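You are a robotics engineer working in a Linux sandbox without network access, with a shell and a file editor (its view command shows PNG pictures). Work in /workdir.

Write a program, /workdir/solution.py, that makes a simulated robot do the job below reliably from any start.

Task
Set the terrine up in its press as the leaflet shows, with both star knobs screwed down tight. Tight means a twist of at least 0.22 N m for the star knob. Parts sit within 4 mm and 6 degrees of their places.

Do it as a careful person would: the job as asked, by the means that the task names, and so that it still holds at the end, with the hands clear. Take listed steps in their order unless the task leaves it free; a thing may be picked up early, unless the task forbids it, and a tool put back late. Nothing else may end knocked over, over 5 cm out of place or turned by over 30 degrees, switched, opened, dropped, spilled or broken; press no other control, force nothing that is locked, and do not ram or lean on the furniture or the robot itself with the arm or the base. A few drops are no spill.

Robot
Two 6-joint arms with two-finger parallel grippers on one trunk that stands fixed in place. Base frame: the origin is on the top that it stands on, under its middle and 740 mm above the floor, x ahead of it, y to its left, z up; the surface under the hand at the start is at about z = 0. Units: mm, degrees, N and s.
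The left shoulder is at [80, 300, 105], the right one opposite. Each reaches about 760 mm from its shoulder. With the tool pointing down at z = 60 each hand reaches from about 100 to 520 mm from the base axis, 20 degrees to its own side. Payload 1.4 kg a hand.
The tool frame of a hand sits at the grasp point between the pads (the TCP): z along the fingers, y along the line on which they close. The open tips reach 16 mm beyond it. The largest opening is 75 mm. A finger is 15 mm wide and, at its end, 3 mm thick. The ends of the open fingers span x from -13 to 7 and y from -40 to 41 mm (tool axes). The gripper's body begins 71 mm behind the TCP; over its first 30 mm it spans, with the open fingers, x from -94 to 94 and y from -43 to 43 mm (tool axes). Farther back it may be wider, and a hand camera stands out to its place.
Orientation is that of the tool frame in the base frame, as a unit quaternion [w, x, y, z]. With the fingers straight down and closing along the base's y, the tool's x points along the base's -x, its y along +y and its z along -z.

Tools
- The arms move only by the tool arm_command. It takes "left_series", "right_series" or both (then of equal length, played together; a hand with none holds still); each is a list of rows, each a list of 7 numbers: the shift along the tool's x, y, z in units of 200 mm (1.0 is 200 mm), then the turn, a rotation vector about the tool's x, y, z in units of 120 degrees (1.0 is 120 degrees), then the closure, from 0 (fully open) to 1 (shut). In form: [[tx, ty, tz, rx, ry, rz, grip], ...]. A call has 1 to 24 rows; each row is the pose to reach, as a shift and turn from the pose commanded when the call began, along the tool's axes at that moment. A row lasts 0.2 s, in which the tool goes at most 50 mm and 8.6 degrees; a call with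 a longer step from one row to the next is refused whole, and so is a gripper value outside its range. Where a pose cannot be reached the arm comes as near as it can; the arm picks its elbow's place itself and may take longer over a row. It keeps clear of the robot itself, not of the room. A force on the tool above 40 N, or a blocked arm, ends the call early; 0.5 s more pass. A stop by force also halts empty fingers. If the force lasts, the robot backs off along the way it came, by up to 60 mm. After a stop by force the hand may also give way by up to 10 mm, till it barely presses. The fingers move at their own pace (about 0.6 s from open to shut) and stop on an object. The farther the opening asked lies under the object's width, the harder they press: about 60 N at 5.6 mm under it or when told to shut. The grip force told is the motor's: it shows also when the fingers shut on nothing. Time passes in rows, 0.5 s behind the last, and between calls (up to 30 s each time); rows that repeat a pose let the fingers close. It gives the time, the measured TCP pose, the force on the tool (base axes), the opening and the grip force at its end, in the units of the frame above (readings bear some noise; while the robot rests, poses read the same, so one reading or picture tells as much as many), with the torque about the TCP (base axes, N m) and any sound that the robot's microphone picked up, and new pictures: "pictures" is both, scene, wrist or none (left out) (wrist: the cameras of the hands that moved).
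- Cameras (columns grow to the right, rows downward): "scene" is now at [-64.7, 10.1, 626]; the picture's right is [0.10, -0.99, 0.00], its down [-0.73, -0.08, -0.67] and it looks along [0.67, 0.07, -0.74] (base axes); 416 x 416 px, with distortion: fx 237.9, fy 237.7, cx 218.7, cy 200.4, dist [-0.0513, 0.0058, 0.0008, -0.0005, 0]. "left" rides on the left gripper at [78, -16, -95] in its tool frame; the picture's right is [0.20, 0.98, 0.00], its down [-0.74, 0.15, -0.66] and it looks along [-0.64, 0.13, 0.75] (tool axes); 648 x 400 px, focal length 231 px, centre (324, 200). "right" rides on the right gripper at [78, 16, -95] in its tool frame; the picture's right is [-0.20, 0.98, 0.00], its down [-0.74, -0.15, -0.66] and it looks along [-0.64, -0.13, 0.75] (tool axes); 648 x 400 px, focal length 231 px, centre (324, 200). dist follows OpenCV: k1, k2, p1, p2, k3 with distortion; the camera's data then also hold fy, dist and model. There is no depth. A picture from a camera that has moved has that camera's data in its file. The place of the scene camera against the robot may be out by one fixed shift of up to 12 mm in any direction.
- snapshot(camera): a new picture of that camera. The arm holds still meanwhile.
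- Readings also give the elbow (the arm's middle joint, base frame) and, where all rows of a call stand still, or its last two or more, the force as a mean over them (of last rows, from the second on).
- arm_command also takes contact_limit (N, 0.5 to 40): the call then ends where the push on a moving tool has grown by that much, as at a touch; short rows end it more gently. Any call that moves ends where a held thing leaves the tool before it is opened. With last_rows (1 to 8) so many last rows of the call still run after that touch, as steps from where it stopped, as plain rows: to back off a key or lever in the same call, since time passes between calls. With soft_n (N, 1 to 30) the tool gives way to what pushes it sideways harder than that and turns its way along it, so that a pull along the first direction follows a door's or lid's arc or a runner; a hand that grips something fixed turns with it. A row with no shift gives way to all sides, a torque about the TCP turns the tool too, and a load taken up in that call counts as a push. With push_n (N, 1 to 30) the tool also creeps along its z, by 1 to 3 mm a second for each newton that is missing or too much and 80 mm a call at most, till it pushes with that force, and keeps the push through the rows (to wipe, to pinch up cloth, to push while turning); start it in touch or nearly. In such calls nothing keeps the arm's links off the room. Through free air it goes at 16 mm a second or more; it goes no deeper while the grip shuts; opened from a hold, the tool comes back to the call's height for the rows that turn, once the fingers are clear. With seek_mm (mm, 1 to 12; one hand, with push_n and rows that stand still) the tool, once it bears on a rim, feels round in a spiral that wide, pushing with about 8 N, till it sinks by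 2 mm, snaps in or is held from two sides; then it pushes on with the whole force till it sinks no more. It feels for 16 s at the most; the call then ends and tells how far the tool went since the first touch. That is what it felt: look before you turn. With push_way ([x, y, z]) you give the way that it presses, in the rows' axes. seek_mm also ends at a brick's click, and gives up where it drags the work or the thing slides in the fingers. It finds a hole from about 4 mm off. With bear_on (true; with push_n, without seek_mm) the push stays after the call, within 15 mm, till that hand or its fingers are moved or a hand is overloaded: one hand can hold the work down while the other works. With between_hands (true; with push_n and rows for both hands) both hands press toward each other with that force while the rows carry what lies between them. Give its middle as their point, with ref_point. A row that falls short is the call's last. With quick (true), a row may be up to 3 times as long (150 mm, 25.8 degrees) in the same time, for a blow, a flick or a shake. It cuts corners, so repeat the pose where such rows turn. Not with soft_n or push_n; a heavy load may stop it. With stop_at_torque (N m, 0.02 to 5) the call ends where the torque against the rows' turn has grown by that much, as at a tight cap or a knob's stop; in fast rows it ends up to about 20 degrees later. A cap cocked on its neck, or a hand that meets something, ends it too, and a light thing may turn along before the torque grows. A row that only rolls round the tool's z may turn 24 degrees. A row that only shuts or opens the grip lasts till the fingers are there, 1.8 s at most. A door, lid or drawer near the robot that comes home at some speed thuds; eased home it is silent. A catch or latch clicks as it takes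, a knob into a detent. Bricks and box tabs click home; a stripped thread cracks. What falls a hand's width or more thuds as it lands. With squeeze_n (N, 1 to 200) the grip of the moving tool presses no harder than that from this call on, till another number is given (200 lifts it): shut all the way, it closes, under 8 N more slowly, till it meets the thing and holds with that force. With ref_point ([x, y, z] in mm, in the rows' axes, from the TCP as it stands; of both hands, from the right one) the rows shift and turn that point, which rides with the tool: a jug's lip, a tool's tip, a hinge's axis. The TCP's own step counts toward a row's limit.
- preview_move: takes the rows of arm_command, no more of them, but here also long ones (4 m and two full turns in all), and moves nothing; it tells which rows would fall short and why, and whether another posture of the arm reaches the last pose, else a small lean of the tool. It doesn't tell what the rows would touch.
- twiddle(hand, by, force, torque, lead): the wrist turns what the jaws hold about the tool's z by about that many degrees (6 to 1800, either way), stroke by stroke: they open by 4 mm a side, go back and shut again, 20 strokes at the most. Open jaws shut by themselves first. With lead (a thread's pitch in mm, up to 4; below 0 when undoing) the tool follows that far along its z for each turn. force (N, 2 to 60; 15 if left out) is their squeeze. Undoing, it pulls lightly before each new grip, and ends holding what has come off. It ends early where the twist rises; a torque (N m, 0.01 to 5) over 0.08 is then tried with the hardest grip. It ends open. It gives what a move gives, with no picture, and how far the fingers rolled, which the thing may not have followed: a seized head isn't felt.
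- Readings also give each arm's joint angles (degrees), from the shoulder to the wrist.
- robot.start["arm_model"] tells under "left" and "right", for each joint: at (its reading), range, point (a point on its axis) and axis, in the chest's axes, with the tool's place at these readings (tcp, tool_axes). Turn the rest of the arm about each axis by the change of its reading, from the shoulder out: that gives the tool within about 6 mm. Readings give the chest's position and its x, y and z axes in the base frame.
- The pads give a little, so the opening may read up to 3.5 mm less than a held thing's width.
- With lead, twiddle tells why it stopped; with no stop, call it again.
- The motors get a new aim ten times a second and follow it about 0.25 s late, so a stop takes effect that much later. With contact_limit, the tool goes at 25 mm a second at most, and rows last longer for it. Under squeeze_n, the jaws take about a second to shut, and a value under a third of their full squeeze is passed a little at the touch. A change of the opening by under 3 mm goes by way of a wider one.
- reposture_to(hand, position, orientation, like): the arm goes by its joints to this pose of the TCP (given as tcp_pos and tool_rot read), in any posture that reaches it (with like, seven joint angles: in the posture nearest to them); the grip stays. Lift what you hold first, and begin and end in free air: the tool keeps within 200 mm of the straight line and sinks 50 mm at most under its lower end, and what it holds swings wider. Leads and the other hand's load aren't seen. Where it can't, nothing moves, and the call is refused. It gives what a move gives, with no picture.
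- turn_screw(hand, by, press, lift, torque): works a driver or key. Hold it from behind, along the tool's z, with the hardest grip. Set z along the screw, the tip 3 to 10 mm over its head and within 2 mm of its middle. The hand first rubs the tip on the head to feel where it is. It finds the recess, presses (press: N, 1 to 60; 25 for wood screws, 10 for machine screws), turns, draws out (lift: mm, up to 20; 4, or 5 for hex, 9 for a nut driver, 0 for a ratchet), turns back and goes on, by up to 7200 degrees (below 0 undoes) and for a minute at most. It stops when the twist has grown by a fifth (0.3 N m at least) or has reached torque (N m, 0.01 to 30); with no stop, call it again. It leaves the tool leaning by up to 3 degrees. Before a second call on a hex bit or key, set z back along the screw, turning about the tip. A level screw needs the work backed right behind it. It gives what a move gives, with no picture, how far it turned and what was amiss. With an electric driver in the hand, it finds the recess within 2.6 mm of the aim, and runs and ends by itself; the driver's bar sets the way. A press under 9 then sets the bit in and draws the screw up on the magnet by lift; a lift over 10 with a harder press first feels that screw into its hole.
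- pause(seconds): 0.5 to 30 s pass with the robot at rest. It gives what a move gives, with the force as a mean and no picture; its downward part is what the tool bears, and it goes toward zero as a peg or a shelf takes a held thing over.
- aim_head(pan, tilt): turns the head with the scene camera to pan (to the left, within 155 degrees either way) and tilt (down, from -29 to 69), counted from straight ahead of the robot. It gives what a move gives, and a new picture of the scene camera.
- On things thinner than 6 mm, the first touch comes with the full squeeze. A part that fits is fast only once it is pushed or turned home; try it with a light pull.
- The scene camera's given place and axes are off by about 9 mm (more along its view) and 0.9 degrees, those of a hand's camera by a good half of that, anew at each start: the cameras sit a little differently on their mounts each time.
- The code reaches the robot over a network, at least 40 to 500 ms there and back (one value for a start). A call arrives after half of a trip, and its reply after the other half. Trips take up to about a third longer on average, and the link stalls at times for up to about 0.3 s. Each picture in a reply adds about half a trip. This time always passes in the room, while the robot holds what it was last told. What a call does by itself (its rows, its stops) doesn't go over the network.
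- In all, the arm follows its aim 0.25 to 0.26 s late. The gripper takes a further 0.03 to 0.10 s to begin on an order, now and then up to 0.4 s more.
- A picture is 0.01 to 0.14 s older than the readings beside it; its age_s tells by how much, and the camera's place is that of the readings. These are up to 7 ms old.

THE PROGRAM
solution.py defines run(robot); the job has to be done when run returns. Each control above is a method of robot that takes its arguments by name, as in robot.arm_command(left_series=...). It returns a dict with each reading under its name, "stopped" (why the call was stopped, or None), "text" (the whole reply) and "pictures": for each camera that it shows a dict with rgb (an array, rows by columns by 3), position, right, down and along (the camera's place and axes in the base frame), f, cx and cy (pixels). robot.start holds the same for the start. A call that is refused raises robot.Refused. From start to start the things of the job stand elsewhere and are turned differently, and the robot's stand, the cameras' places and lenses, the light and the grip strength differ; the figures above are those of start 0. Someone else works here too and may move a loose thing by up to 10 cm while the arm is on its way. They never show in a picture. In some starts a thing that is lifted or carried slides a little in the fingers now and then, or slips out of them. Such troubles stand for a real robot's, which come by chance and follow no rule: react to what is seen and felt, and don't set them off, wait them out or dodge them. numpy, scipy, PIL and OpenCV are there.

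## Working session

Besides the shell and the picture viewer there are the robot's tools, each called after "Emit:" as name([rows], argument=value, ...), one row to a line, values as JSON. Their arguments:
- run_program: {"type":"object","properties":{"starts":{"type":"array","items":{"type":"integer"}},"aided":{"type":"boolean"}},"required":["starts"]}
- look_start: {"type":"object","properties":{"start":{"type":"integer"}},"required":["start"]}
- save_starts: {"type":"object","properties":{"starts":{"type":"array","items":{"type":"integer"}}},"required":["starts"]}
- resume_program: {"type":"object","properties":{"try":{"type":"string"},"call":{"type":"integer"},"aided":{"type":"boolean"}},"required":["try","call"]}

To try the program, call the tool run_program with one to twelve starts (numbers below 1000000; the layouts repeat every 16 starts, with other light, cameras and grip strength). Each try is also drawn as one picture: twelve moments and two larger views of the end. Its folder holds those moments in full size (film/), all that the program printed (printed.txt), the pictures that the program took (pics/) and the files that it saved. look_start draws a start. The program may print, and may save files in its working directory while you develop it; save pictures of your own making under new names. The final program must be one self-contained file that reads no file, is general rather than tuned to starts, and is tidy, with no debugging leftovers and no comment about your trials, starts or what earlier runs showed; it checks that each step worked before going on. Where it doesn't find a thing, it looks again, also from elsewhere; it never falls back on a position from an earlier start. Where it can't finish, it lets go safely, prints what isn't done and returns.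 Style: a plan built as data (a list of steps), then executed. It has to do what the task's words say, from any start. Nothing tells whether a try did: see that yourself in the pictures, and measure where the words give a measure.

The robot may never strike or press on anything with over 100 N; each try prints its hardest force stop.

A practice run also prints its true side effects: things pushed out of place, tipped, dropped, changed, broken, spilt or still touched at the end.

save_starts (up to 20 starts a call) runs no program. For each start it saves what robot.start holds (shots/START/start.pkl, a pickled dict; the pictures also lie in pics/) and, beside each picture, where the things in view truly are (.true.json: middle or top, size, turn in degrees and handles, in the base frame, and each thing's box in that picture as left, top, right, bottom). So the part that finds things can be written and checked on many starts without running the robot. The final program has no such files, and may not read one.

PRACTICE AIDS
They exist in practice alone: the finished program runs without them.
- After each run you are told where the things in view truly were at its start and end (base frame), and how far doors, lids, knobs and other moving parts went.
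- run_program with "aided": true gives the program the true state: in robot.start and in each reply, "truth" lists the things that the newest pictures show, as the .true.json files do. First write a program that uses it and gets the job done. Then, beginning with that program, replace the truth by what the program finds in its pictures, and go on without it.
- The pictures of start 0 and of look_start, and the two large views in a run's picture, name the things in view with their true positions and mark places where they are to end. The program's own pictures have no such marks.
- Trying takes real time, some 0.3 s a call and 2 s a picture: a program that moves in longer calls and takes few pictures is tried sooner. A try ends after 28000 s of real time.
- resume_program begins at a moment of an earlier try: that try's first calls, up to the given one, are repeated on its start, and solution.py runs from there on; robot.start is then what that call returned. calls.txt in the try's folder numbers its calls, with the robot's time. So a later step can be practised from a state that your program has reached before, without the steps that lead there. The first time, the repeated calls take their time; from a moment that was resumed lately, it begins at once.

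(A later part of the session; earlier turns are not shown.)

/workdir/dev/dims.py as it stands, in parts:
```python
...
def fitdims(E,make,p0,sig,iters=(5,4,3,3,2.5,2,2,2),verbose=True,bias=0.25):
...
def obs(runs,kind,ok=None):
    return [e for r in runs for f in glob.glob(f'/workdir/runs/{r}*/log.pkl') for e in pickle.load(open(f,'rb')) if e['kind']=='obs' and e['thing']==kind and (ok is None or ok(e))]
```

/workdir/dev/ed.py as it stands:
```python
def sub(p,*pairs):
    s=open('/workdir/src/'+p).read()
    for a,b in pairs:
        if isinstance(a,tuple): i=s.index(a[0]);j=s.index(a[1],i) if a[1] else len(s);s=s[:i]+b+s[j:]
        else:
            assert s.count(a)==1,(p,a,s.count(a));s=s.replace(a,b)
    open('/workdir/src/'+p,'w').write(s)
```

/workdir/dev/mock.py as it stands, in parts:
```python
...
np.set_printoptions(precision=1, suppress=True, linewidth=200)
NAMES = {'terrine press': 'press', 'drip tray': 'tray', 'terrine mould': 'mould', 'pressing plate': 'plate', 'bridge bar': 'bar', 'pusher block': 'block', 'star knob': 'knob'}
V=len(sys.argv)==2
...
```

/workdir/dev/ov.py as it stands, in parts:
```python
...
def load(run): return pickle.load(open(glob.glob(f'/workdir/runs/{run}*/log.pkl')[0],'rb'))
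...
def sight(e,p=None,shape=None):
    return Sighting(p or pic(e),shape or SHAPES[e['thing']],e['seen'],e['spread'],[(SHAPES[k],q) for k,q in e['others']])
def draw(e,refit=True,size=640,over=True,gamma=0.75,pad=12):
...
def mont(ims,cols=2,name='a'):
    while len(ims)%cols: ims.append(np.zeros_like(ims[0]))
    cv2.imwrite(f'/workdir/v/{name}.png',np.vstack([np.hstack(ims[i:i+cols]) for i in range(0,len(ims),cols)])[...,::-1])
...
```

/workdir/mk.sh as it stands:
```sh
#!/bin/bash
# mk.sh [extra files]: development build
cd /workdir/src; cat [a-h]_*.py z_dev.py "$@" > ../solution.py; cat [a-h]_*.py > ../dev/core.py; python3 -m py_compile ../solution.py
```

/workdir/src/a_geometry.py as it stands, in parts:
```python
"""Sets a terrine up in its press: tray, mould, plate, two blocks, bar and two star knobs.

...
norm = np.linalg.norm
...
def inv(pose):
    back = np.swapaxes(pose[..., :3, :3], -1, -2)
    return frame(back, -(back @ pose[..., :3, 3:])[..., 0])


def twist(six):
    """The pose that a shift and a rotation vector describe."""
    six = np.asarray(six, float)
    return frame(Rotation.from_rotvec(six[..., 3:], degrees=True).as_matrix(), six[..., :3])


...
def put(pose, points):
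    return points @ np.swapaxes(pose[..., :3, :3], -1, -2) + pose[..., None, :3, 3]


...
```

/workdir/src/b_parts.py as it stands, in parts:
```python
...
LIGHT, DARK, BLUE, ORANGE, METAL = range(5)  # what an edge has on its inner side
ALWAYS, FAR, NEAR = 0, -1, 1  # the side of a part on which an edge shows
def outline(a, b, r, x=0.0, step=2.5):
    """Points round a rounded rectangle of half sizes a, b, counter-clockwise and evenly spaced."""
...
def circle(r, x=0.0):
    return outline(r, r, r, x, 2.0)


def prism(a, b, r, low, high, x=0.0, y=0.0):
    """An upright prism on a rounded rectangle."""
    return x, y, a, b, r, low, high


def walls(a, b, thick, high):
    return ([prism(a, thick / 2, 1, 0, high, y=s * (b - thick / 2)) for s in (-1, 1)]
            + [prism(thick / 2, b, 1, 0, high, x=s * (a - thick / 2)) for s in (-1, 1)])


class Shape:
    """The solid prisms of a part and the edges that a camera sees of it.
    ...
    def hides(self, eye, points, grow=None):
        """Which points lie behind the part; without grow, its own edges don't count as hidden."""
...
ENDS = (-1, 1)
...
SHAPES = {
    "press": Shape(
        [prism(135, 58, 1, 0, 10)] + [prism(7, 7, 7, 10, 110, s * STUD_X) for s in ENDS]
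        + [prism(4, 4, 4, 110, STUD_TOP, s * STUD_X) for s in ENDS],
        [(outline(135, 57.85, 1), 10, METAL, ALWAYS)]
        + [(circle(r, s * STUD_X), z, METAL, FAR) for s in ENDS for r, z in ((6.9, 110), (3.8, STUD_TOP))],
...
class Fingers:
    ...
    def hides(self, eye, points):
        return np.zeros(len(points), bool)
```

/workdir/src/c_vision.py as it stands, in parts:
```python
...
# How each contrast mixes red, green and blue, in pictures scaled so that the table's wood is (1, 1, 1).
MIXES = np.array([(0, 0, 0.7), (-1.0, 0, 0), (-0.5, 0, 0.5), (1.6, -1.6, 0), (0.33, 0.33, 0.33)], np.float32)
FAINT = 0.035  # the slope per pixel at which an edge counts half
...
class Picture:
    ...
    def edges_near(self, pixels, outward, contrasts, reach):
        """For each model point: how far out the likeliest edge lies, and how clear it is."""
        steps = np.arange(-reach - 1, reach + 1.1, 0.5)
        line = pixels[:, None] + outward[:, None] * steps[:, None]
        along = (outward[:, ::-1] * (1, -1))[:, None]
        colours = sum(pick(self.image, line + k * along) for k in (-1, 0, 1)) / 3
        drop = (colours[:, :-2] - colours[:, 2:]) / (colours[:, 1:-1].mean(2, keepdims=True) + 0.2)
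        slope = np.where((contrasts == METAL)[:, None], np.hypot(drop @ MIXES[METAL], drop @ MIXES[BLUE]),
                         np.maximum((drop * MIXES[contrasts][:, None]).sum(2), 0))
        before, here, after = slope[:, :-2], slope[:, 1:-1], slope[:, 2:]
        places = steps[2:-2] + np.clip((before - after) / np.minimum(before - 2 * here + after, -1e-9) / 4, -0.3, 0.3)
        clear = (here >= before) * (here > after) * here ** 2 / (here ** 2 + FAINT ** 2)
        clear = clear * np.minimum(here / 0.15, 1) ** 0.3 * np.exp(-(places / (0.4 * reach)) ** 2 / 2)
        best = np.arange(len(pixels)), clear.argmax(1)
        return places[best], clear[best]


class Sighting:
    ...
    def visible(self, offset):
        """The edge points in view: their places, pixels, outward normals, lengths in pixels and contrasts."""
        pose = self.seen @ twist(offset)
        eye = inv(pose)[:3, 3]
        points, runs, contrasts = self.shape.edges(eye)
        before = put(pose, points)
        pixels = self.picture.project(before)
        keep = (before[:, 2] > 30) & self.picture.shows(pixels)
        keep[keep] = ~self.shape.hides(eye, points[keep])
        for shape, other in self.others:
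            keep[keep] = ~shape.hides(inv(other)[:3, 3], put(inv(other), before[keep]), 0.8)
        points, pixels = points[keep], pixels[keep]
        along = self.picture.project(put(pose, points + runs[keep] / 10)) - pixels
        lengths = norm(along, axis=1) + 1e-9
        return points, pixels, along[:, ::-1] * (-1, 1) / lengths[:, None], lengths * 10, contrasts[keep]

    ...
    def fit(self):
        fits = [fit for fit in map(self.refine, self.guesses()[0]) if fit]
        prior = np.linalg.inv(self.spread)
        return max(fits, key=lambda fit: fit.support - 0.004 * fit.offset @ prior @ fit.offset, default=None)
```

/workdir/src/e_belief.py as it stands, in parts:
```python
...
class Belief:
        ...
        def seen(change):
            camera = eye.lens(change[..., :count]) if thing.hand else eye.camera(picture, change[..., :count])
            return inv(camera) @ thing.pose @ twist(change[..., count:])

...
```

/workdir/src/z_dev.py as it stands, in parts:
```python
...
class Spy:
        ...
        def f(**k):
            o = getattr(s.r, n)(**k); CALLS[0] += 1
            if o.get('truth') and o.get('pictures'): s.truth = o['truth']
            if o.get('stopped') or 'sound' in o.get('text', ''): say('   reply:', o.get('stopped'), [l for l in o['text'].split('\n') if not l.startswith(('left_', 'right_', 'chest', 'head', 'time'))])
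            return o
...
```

```bash
cd /workdir/dev; python3 - <<'E'
from ed import sub
sub('c_vision.py',("(colours[:, 1:-1].mean(2, keepdims=True) + 0.2)","(colours.mean((1, 2), keepdims=True) + 0.2)"),("(-1.0, 0, 0), (-0.5","(-0.55, -0.45, 0), (-0.5"),
 ("        keep[keep] = ~self.shape.hides(eye, points[keep])\n","        beyond = eye + (points - eye) * np.where(contrasts == DARK, 2, 1)[:, None]\n        keep[keep] = ~self.shape.hides(eye, beyond[keep])\n"))
E
cd ..; ./mk.sh; cd dev; cat >> dims.py <<'E'
NAMES = {'terrine press': 'press', 'drip tray': 'tray', 'terrine mould': 'mould', 'pressing plate': 'plate', 'bridge bar': 'bar', 'pusher block': 'block', 'star knob': 'knob'}
def cam(e): return e['place']@inv(e['seen']@twist(e['fit'][0] if e['ok'] else np.zeros(6)))
def truth(e,kind=None):
    c=put(e['place'],np.array([[0,0,SHAPES[e['thing']].height/2]]))[0]
    return min([t for t in e['truth'] or [] if NAMES.get(t['name'])==(kind or e['thing'])],key=lambda t:norm(c-t['centre']),default=None)
def good(e):
    t=truth(e);return bool(t) and t['tilt']<7 and norm(put(e['place'],np.array([[0,0,SHAPES[e['thing']].height/2]]))[0]-t['centre'])<12
def depth(E,shape=None,show=False):
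    out=[]
    for e in E:
        t=truth(e);C=cam(e);e=dict(e);ray=inv(e['seen'])[:3,3];ray=ray/norm(ray)
        e['spread']=e['spread']+np.diag([1,1,1,.3,.3,.3]);e['spread'][:3,:3]+=36*np.outer(ray,ray)
        S=sight(e,shape=shape);f=S.fit()
        if not f: continue
        c=put(C@S.seen@twist(f.offset),np.array([[0,0,S.shape.height/2]]))[0];d=c-t['centre'];r=c-C[:3,3];dist=norm(r);r/=dist
        side=np.cross(r,(0,0,1));side/=norm(side);up=np.cross(side,r)
        out.append([d@r,d@side,d@up,f.support,dist,np.degrees(np.arcsin(-r[2])),e['n']])
    out=np.array(out)
    if show: print(out)
    print('   n',len(out),'ray/side/up/sup mean',out[:,:4].mean(0),'sd',out[:,:4].std(0));return out
def star(r0,r5,r10): return np.array([(r0+r5*np.cos(5*a)+r10*np.cos(10*a))*np.array([np.cos(a),np.sin(a)]) for a in np.radians(np.arange(0,360,6))])
E
python3 - <<'E'
from dims import *
R=['013','014']
def knob(r0,r5,r10,low,top,hub,hole,foot,rl):
    tip=r0+r5+r10;L=[((tip-rl)*np.cos(a),(tip-rl)*np.sin(a)) for a in np.radians(np.arange(0,360,72))]
    return Shape([prism(16,16,16,low,24),prism(hub,hub,hub,0,low)]+[prism(rl,rl,rl,low,24,x,y) for x,y in L],
     [(star(r0,r5,r10),top,DARK,FAR),(star(r0,r5,r10),low,DARK,NEAR),(circle(hole)[::-1],24,LIGHT,ALWAYS),(circle(hub),foot,DARK,NEAR)],[(0,0,hub,0,low,DARK)]+[(x,y,rl,low,24,DARK) for x,y in L])
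E=obs(R,'knob',good)
p=fitdims(E,knob,dict(r0=19,r5=2.5,r10=0.3,low=12,top=24,hub=11.5,hole=4.3,foot=0,rl=4),dict(r0=.05,top=.3,foot=.3,rl=.5))
SHAPES['knob']=knob(**p);depth([e for e in E if e['held']]);depth([e for e in E if not e['held']])
mont([draw(e,size=320) for e in E[::max(1,len(E)//12)][:12]],4)
def block(r,rt,rb,top,foot):
    return Shape([prism(12,12,12,0,40)],[(circle(rt),top,DARK,FAR),(circle(rb),foot,DARK,NEAR)],[(0,0,r,2,36,DARK)])
E=obs(R,'block',good)
p=fitdims(E,block,dict(r=12,rt=12.4,rb=11.8,top=40,foot=0),dict(r=.03,top=.3,foot=.3))
SHAPES['block']=block(**p);depth([e for e in E if e['held']]);depth([e for e in E if not e['held']])
mont([draw(e,size=320) for e in E[::max(1,len(E)//12)][:12]],4,'b')
E
```

```text
42 sup 0.81 min 0.57 r0=18.91(0.04) r5=2.37(0.04) r10=-0.02(0.04) low=10.99(0.08) top=23.68(0.07) hub=11.13(0.06) hole=5.24(0.06) foot=-0.31(0.09) rl=6.55(0.11) bias -0.04
   n 25 ray/side/up/sup mean [ 2.31 -0.1   1.15  0.82] sd [1.56 1.97 1.7  0.1 ]
   n 17 ray/side/up/sup mean [5.03 1.1  2.85 0.8 ] sd [2.11 1.68 1.88 0.03]
76 sup 0.91 min 0.67 r=12.16(0.02) rt=11.68(0.10) rb=12.17(0.07) top=39.89(0.16) foot=0.64(0.18) bias 0.09
   n 51 ray/side/up/sup mean [0.28 0.71 0.36 0.92] sd [2.01 1.73 1.37 0.07]
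   n 25 ray/side/up/sup mean [1.48 1.69 1.24 0.91] sd [2.29 1.29 1.96 0.07]
```

View /workdir/v/a.png

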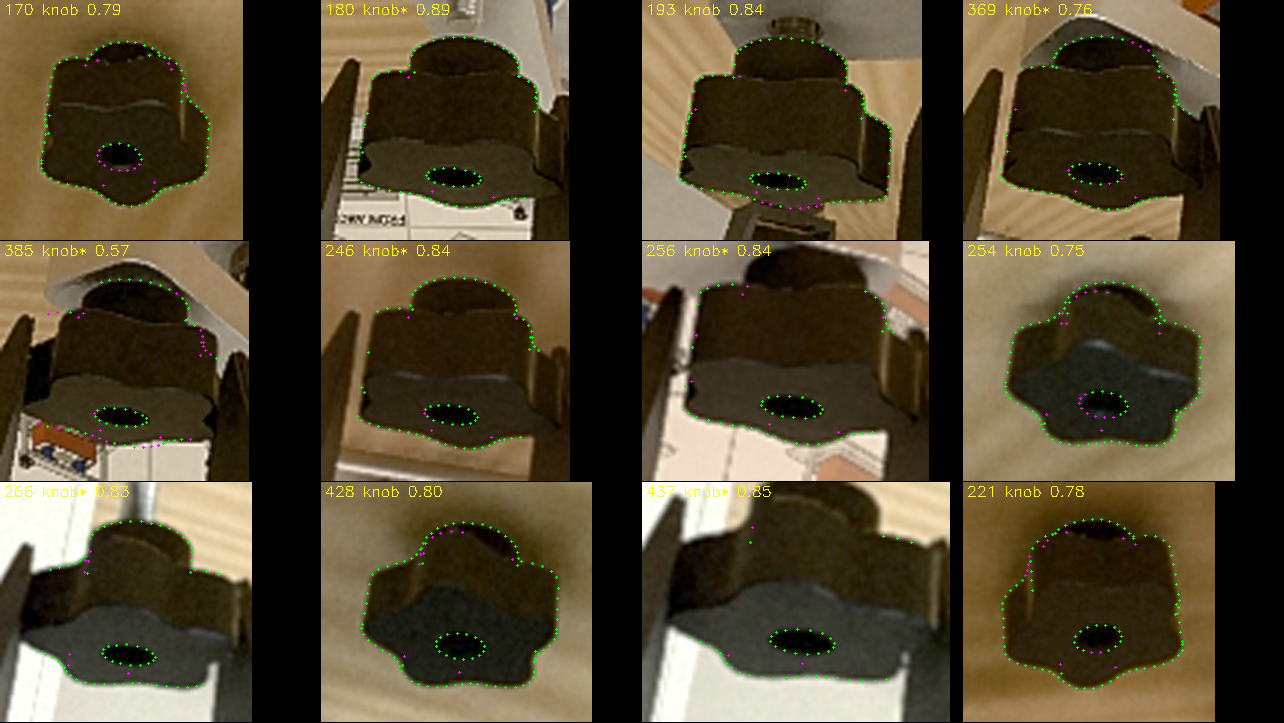

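View /workdir/v/b.png

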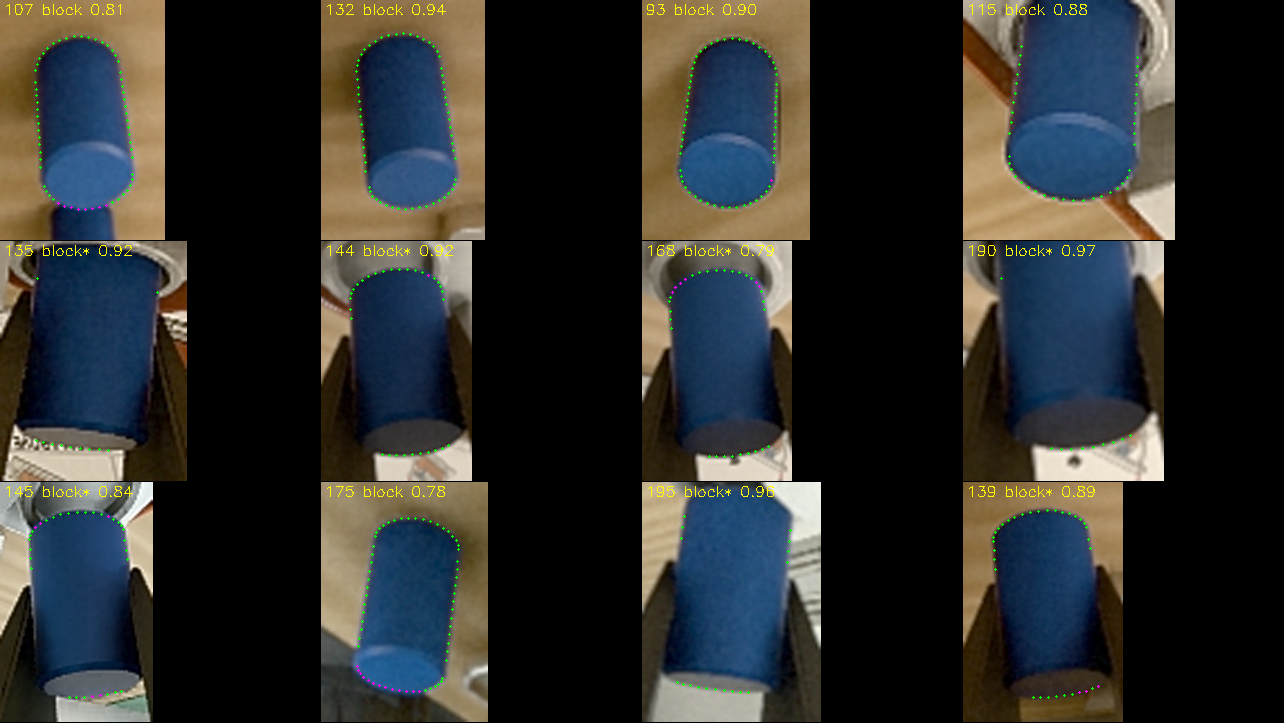

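```bash
cd /workdir; f(){ grep -v -e 'obs.*press' $1 | awk -F'[][]' "\$2>=$2 && \$2<$3" | sed 's/   */ /g; s/ [0-9.]*s$//; s/ \[[-0-9. ]*\] m[0-9]* at/ at/' | cut -c1-125; }; f runs/014_start9/say.txt 100 215 | grep -v -e 'obs.*OK.*plate' | awk 'NR%1==0' | grep -E 'Step|ready|down|wiggle|\*|FAIL' | head -70
```

```text
[102] obs right plate* OK s0.49 l1031 at [309.7 123.4 110.4] true ([313.0, 123.0, 110.0], -87.0, 1)
[105] obs right plate* OK s0.49 l1031 at [312.7 116.2 98.4] true ([316.0, 116.0, 98.0], -88.0, 1)
[110] ready [-2. 0.4 12.9 0.2 0.4 0. ] [0.9, 1.9, -0.2]
[111] down 11 [ 1.1 1.5 12.6 0.2 0.1 -0.1] [1.2, 2.4, 0.2]
[112] down 6 [-0.7 0.8 11.1 0.9 0. 0. ] [-0.3, -0.4, 4.8]
[113] down 1 [ 0.4 4.2 10.9 1.5 0.1 -0.3] [-1.0, 3.6, 6.2]
[114] obs right plate* OK s0.52 l1027 at [317.1 116.9 93. ] true ([321.0, 116.0, 92.0], -88.0, 1)
[116] wiggle [ 0. 4. 12.1 2.1 0.5 0.3] [-0.1, -1.8, 2.2]
[117] obs right plate* OK s0.54 l1030 at [318.4 116.4 92.8] true ([322.0, 116.0, 93.0], -87.0, 2)
[119] wiggle [-0.2 4.9 12. 1.9 0.3 0.3] [2.1, 5.0, 4.1]
[120] obs right plate* OK s0.54 l1030 at [318.9 116.8 93. ] true ([322.0, 116.0, 93.0], -87.0, 2)
[122] wiggle [ 0.1 5.3 11.7 1.7 0.5 0.3] [-1.2, -0.2, 1.7]
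[123] obs right plate* OK s0.55 l1030 at [319.3 116.6 92.9] true ([322.0, 117.0, 93.0], -87.0, 2)
[125] wiggle [-0.1 5.1 11.7 2. 0.2 0.4] [2.3, 7.0, 4.9]
[126] obs right plate* OK s0.54 l1030 at [318.4 117.3 92.5] true ([322.0, 117.0, 93.0], -87.0, 2)
[130] obs right plate FAIL s0.11 l971 at [319.3 117. 92.7] true ([315.0, 116.0, 85.0], -88.0, 20)
[130] Step(kind='block', base='plate', x=-48.0, height=8.6, entry=8) 14.46 ('right', (0, 0, 14, 0), array([ 31.3, -18.1, 116.
[141] obs right block* OK s0.90 l102 at [336.3 -85.3 45.3] true ([335.0, -85.0, 45.0], 135.0, 0)
[143] obs right plate FAIL s0.22 l1037 at [319.3 117. 92.7] true ([315.0, 116.0, 85.0], -88.0, 20)
[143] obs right block* OK s0.91 l103 at [314.4 167.4 117.9] true ([316.0, 166.0, 117.0], -177.0, 0)
[145] obs right plate FAIL s0.23 l1211 at [319.3 117. 92.7] true ([315.0, 116.0, 85.0], -88.0, 20)
[145] obs right block* OK s0.85 l103 at [316.1 164.9 114.4] true ([318.0, 163.0, 113.0], -177.0, 2)
[148] ready [-0.5 0.2 12.3 -0.1 0.1 -0. ] [-2.0, -2.6, -0.9]
[149] down 7 [ 0.4 -0.6 7. 0. 0. 0. ] [-0.3, 1.1, 2.4]
[150] down 2 [-0.8 -0.1 7.7 -0.8 0.5 -0. ] [1.1, 3.1, 2.3]
[151] down -3 [ 0.4 -1.7 6.3 -1.1 0.6 0.2] [-2.1, -1.8, 3.9]
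[152] obs right plate FAIL s0.29 l1145 at [319.3 117. 92.7] true ([315.0, 116.0, 85.0], -88.0, 20)
[152] obs right block* OK s0.96 l47 at [317.6 165.5 109.9] true ([320.0, 164.0, 109.0], -178.0, 4)
[154] wiggle [-1.9 -2. 7.4 -1.3 0.9 0.1] [-2.1, -2.6, -0.1]
[155] obs right plate FAIL s0.23 l1124 at [319.3 117. 92.7] true ([315.0, 118.0, 85.0], -88.0, 20)
[155] obs right block* OK s0.96 l52 at [317.1 166.8 110.5] true ([320.0, 166.0, 110.0], -177.0, 5)
[157] wiggle [-1.5 -2.9 7.1 -1.4 0.7 0.2] [-3.0, -4.6, -0.1]
[158] obs right plate FAIL s0.25 l1119 at [319.3 117. 92.7] true ([315.0, 118.0, 85.0], -88.0, 20)
[158] obs right block* OK s0.97 l60 at [317.9 167.5 110.8] true ([321.0, 167.0, 110.0], -178.0, 6)
[160] wiggle [-1.7 -3.3 7.1 -1.4 0.8 0.4] [-3.6, -4.7, -0.6]
[161] obs right plate FAIL s0.32 l1017 at [319.3 117. 92.7] true ([315.0, 118.0, 85.0], -88.0, 20)
[161] obs right block* OK s0.97 l52 at [318.3 167.7 110.6] true ([321.0, 167.0, 110.0], -177.0, 6)
[163] wiggle [-1.7 -2. 7.5 -1.2 0.9 0.1] [-2.7, -3.8, 2.3]
[164] obs right plate FAIL s0.24 l1075 at [319.3 117. 92.7] true ([315.0, 118.0, 85.0], -88.0, 19)
[164] obs right block* OK s0.97 l52 at [318.1 166.4 110.5] true ([321.0, 166.0, 109.0], -178.0, 6)
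[168] obs right plate FAIL s0.39 l691 at [319.3 117. 92.7] true ([315.0, 118.0, 85.0], -88.0, 19)
[168] obs right block FAIL s0.04 l136 at [317.7 167.3 110.8] true ([225.0, 237.0, 13.0], -153.0, 90)
[168] Step(kind='block', base='plate', x=48.0, height=8.6, entry=8) 19.21 ('left', (0, 0, 14, 0), array([ -32.8, -25.2, -101.
[182] obs left block* OK s0.79 l106 at [ 147.5 -234.5 42.4] true ([153.0, -232.0, 42.0], 118.0, 1)
[184] obs left plate FAIL s0.34 l764 at [319.3 117. 92.7] true ([315.0, 118.0, 85.0], -88.0, 19)
[184] obs left block* OK s0.94 l105 at [321.7 70. 122.4] true ([322.0, 71.0, 123.0], -163.0, 0)
[187] obs left plate FAIL s0.26 l824 at [319.3 117. 92.7] true ([315.0, 118.0, 85.0], -88.0, 19)
[187] obs left block* OK s0.86 l105 at [322.9 70.2 115.3] true ([323.0, 72.0, 116.0], -162.0, 1)
[188] ready [ 0.6 0.1 12. -0.1 -0. 0.1] [1.0, -1.2, 0.6]
[189] down 7 [ 0.1 -0.8 5.8 -0.1 0. 0.1] [0.6, -1.3, 0.6]
[190] down 2 [-0.4 0. 5. 0.2 0.1 -0.2] [-0.1, 0.1, 4.4]
[191] down -3 [-0.2 1.8 4.7 0.8 0.3 -0. ] [-1.4, 0.3, 7.4]
[192] obs left plate FAIL s0.31 l886 at [319.3 117. 92.7] true ([315.0, 118.0, 85.0], -88.0, 19)
[192] obs left block* OK s0.96 l54 at [322.5 67.5 108.6] true ([323.0, 70.0, 109.0], -162.0, 2)
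[194] wiggle [-2.5 4.2 5.5 1.6 0.9 -0. ] [-2.0, 1.7, 1.5]
[195] obs left plate FAIL s0.26 l884 at [319.3 117. 92.7] true ([315.0, 117.0, 85.0], -88.0, 19)
[195] obs left block* OK s0.96 l54 at [324. 65.8 108.8] true ([325.0, 68.0, 109.0], -162.0, 3)
[197] wiggle [-2.5 5.5 5.5 1.8 0.8 -0.1] [-0.2, 0.6, 2.2]
[198] obs left plate FAIL s0.25 l766 at [319.3 117. 92.7] true ([314.0, 117.0, 85.0], -88.0, 19)
[198] obs left block* OK s0.96 l54 at [324.7 65.2 108.9] true ([326.0, 68.0, 109.0], -162.0, 3)
[200] wiggle [-1.1 -1.5 -3.7 -0.4 0.2 0.5] [-0.9, 0.5, -0.6]
[201] down -8 [-1.2 -0.1 -6.3 0.1 0.2 0.1] [0.4, -1.3, 2.9]
[202] down -13 [-2.4 4.6 -6.3 1.1 0.8 -0. ] [0.4, 0.3, 4.4]
[203] obs left plate FAIL s0.18 l933 at [319.3 117. 92.7] true ([315.0, 115.0, 78.0], -88.0, 0)
[203] obs left block* OK s0.95 l29 at [326. 66.1 96.6] true ([327.0, 69.0, 97.0], -162.0, 3)
[207] obs left plate FAIL s0.40 l398 at [319.3 117. 92.7] true ([315.0, 115.0, 78.0], -88.0, 0)
[207] Step(kind='bar', base='press', x=0, height=111, entry=23) 23.53 ('left', (0, 0, 1, 0), array([ 0., -18., 0.]))
```

```bash
cd /workdir/dev; python3 - <<'E'
from dims import *
R=['013','014']
def plate(a,b,an,bn,t,ha,hb,rx,ro,ri,rh,rif):
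    return Shape([prism(a,b,2,0,t),prism(ha,hb,1.5,t,36)]+[prism(ro,ro,ro,t,rh,s*rx) for s in ENDS],
      [(outline(a,b,2),t,LIGHT,FAR),(outline(an,bn,2),t,LIGHT,NEAR),(outline(ha,hb,1.5),36,LIGHT,FAR)]+[(ring,rh,LIGHT,sd) for s in ENDS for ring,sd in ((circle(ro,s*rx),ALWAYS),(circle(ri,s*rx)[::-1],FAR),(circle(rif,s*rx)[::-1],NEAR))])
E=obs(R,'plate',good);E=[e for e in E if not(e['held'] and e['n']>112)];print(len(E))
p=fitdims(E,plate,dict(a=75.5,b=23.5,an=75.5,bn=23.5,t=10,ha=18,hb=7,rx=48,ro=17.5,ri=14,rh=18,rif=14.5),dict(a=.03,b=.3,t=.2))
SHAPES['plate']=plate(**p);depth([e for e in E if e['held']]);depth([e for e in E if not e['held']])
mont([draw(e,size=430) for e in E[::max(1,len(E)//9)][:9]],3)
E
```

```text
60
60 sup 0.71 min 0.47 a=75.46(0.03) b=23.29(0.03) an=75.39(0.06) bn=23.69(0.04) t=8.97(0.06) ha=17.73(0.05) hb=6.74(0.08) rx=48.06(0.03) ro=17.47(0.02) ri=14.48(0.02) rh=17.23(0.06) rif=14.98(0.03) bias 0.13
   n 14 ray/side/up/sup mean [-2.18  0.35 -0.41  0.63] sd [1.81 1.69 1.35 0.09]
   n 46 ray/side/up/sup mean [ 0.17  1.01 -0.88  0.73] sd [1.9  1.64 1.45 0.06]
```

View /workdir/v/a.png

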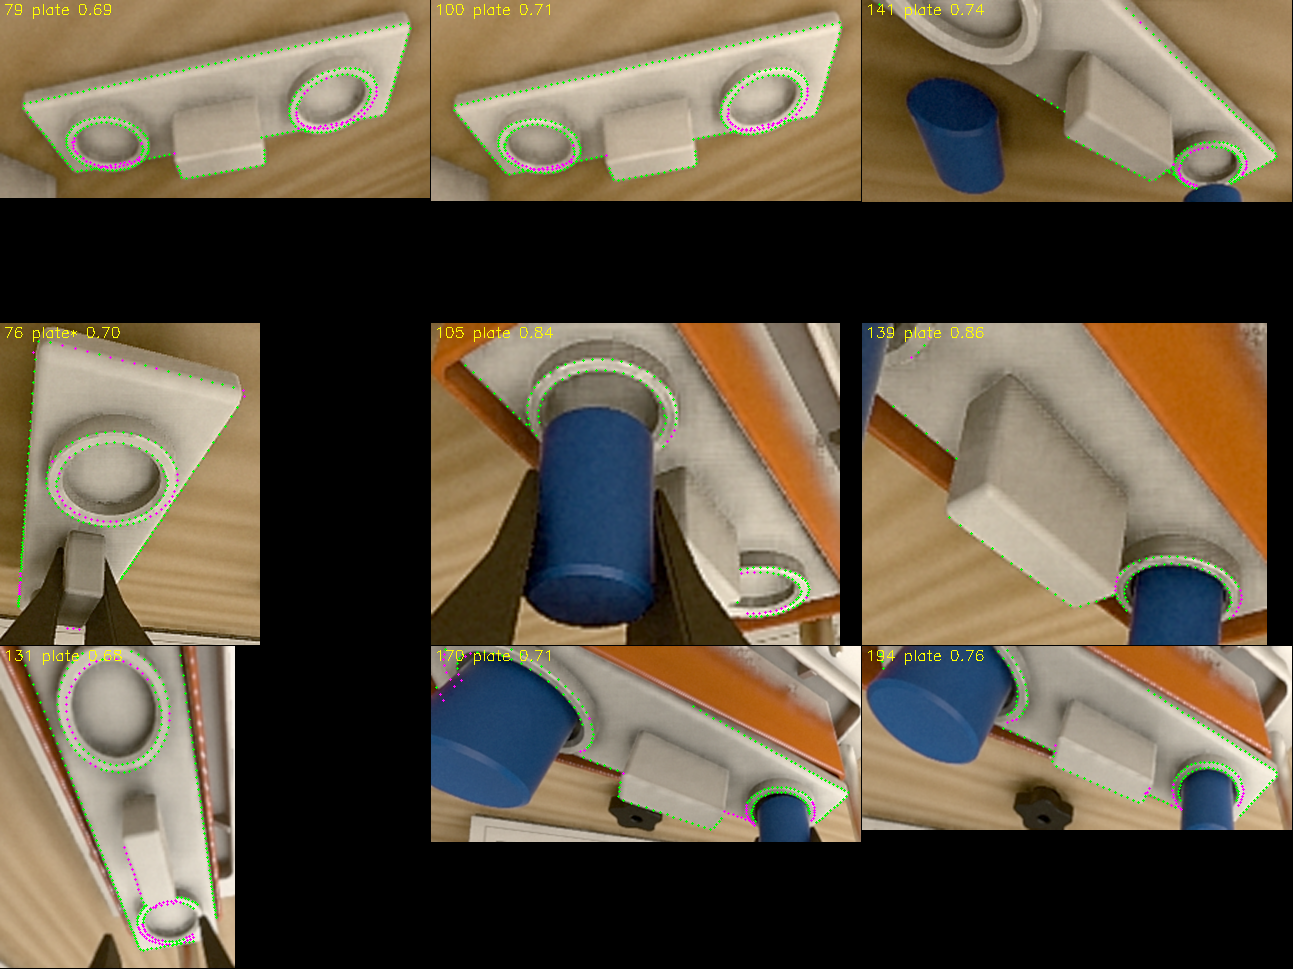

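```bash
cd /workdir/dev; python3 - <<'E'
from dims import *
R=['013','014']
def mould(a,b,r,ai,bi,zi,a0,b0,z0):
    return Shape([prism(80,28,3,0,45)]+walls(79,28,3,60)[:2]+walls(80,27,3,60)[2:],
      [(outline(a,b,r),60,ORANGE,FAR),(outline(ai,bi,2)[::-1],zi,ORANGE,FAR),(outline(a0,b0,r),z0,ORANGE,NEAR)])
E=obs(R,'mould',good)
p=fitdims(E,mould,dict(a=80,b=28,r=5,ai=77,bi=25,zi=60,a0=80,b0=28,z0=0),dict(a=.03))
SHAPES['mould']=mould(**p)
E2=[e for e in E if not e['held']]
mont([draw(e,size=430,gamma=.9) for e in E2[::max(1,len(E2)//9)][:9]],3)
def tray(a,b,r,ai,bi,ri,zi):
    return Shape([prism(95,42.5,8,0,3)]+walls(92,42.5,2.5,20)[:2]+walls(95,39.5,2.5,20)[2:],[(outline(a,b,r),20,LIGHT,ALWAYS),(outline(ai,bi,ri)[::-1],zi,LIGHT,ALWAYS)])
E=obs(R,'tray',good);fitdims(E,tray,dict(a=95,b=42.5,r=8,ai=92.5,bi=40,ri=5.5,zi=20),dict(a=.03))
def bar(a,b,r,hx,hr,hz):
    return Shape([prism(133,14,4,0,12)],[(outline(a,b,r),12,METAL,ALWAYS)]+[(circle(hr,s*hx)[::-1],hz,METAL,ALWAYS) for s in ENDS])
E=obs(R,'bar',good);p=fitdims(E,bar,dict(a=133,b=14,r=4,hx=118.5,hr=5,hz=12),dict(a=.1));SHAPES['bar']=bar(**p)
mont([draw(e,size=430,gamma=.9) for e in E[::max(1,len(E)//6)][:6]],3,'b')
def press(a,b,z,sx,r,rs,top,st):
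    return Shape([prism(135,58,1,0,10)]+[prism(7,7,7,10,110,s*sx) for s in ENDS]+[prism(4,4,4,110,st,s*sx) for s in ENDS],
     [(outline(a,b,1),z,METAL,ALWAYS)]+[(circle(q,s*sx),h,METAL,FAR) for s in ENDS for q,h in ((r,top),(rs,st))],[(s*sx,0,q,lo,hi,METAL) for s in ENDS for q,lo,hi in ((r,11,109),(rs,111,132))])
E=obs(R,'press',lambda e:e['ok'] and e['fit'][3]>500 and e['n']<215);fitdims(E[::2],press,dict(a=135,b=57.85,z=10,sx=118.5,r=6.9,rs=3.8,top=110,st=133.5),dict(a=.03,z=.05))
E
```

```text
64 sup 0.82 min 0.61 a=80.03(0.03) b=27.64(0.04) r=4.88(0.12) ai=76.94(0.08) bi=24.06(0.06) zi=59.02(0.09) a0=79.33(0.12) b0=26.56(0.43) z0=-0.45(0.34) bias -0.02
56 sup 0.75 min 0.40 a=95.02(0.03) b=42.37(0.04) r=8.07(0.07) ai=92.27(0.03) bi=39.99(0.04) ri=5.81(0.08) zi=20.32(0.02) bias 0.14
40 sup 0.79 min 0.62 a=133.01(0.10) b=14.04(0.05) r=5.67(0.99) hx=117.55(0.99) hr=4.22(0.23) hz=11.66(0.30) bias 0.01
35 sup 0.77 min 0.61 a=135.01(0.03) b=57.69(0.04) z=10.01(0.05) sx=118.16(0.06) r=7.02(0.02) rs=3.80(0.02) top=110.21(0.09) st=133.71(0.09) bias -0.07
```

View /workdir/v/a.png

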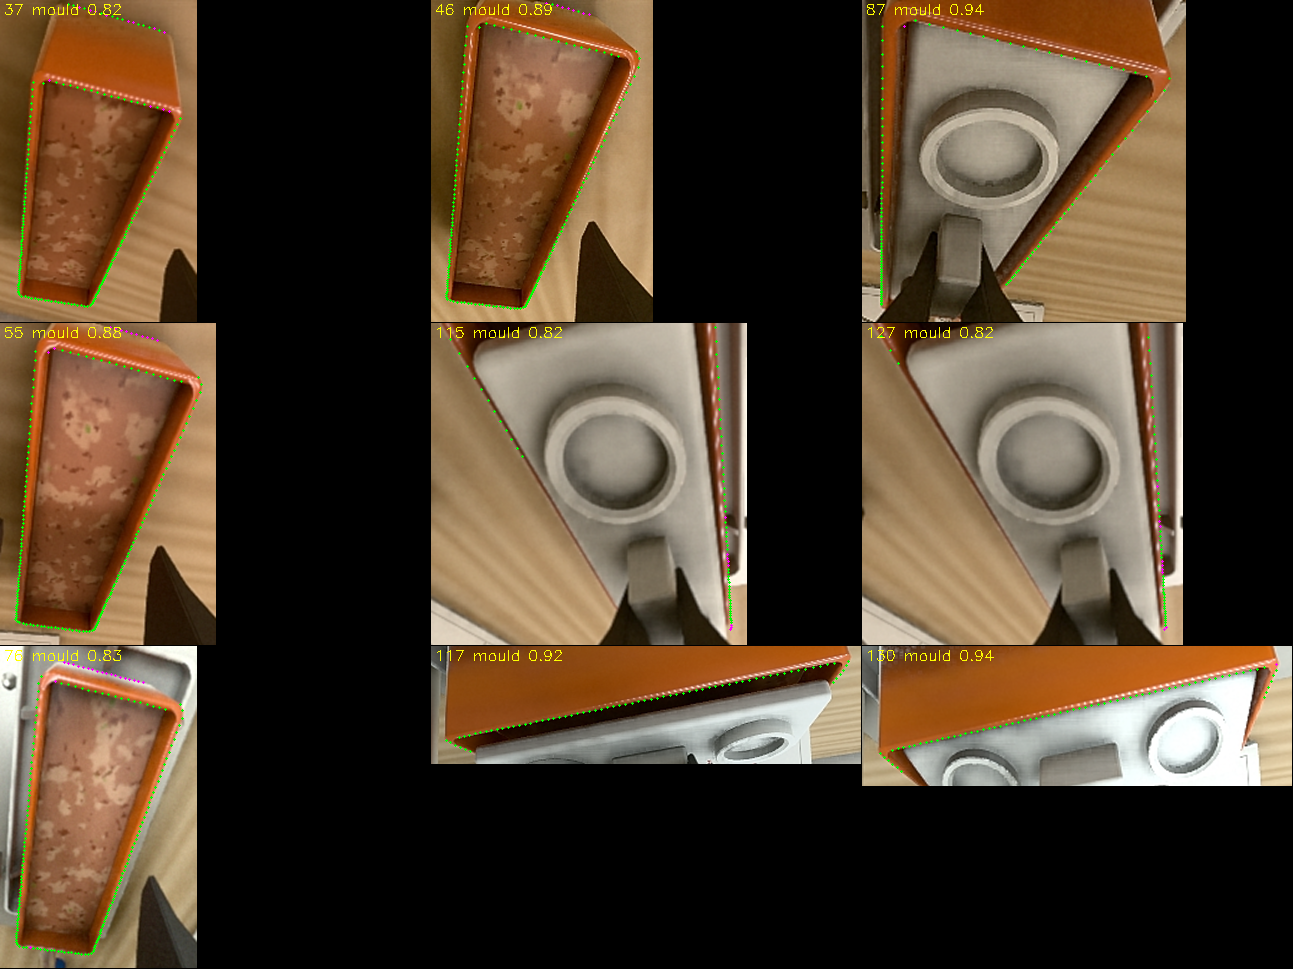

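View /workdir/v/b.png

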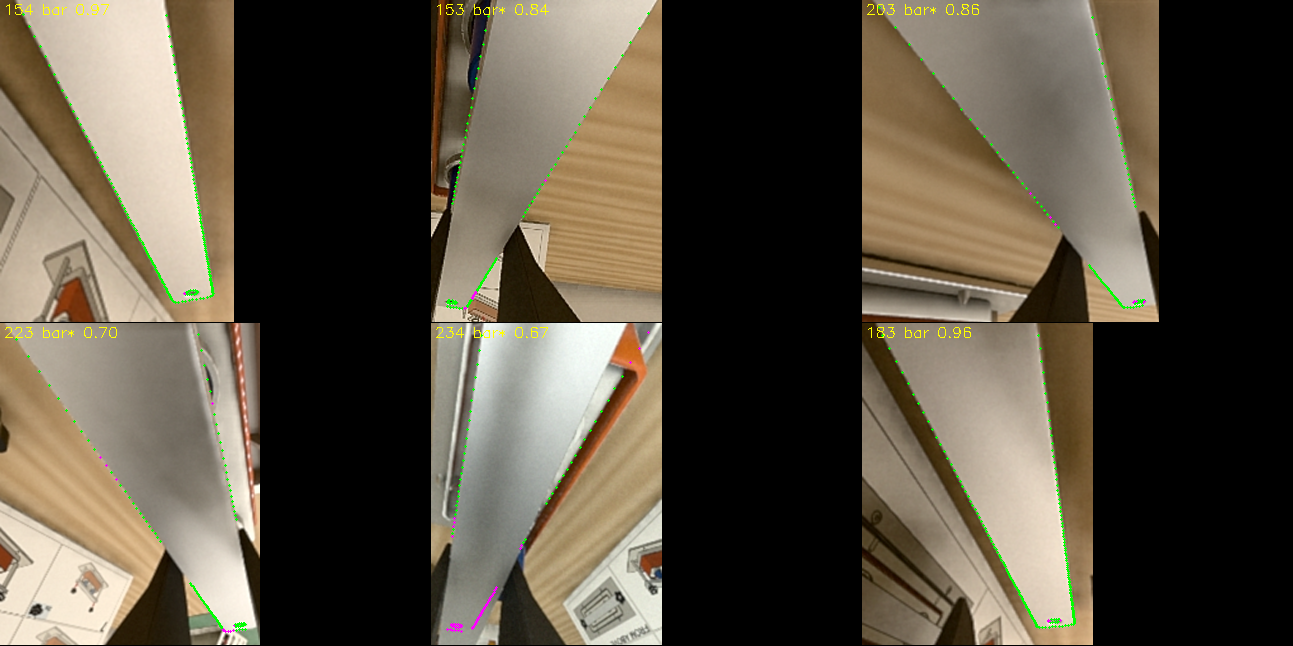

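```bash
cd /workdir/dev; python3 - <<'E'
from dims import *
L=load('014_start14')
e=[e for e in L if e['kind']=='obs' and e['thing']=='knob' and e['n']==193][0]
for t in e['truth']: print(t['name'],t['centre'],t['foot_top_z'],t['yaw'])
E=[e for e in L if e['kind']=='obs' and e['thing']=='tray' and not e['held']]
E2=[e for e in load('014_start0') if e['kind']=='obs' and e['thing']=='tray' and not e['held']]
mont([draw(e,over=False,gamma=1) for e in (E[0],E2[2])])
E
ls ../runs/014_start9; tail -3 ../runs/014_start9/calls.txt | cut -c1-200
```

```text
terrine press [313.0, 103.0, 67.0] [0.0, 134.0] -3.0
drip tray [314.0, 102.0, 21.0] [11.0, 31.0] -3.0
terrine mould [316.0, 100.0, 45.0] [15.0, 75.0] -3.0
pressing plate [316.0, 100.0, 78.0] [60.0, 96.0] -3.0
bridge bar [313.0, 102.0, 116.0] [110.0, 122.0] -3.0
pusher block [365.0, 96.0, 90.0] [70.0, 110.0] -48.0
pusher block [267.0, 102.0, 90.0] [70.0, 110.0] 119.0
star knob [196.0, 110.0, 141.0] [129.0, 153.0] 115.0
star knob [437.0, -301.0, 12.0] [0.0, 24.0] 97.0
tart shell [227.0, -517.0, 12.0] [4.0, 20.0] 107.0
tart shell [227.0, -437.0, 12.0] [4.0, 20.0] 90.0
terrine press leaflet [629.0, 10.0, 133.0] [0.0, 265.0] -89.0
calls.txt
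film
film.png
log.pkl
pics
printed.txt
say.txt
solution.py
513 1092.7 s snapshot
514 1094.2 s aim_head
515 1094.5 s snapshot
```

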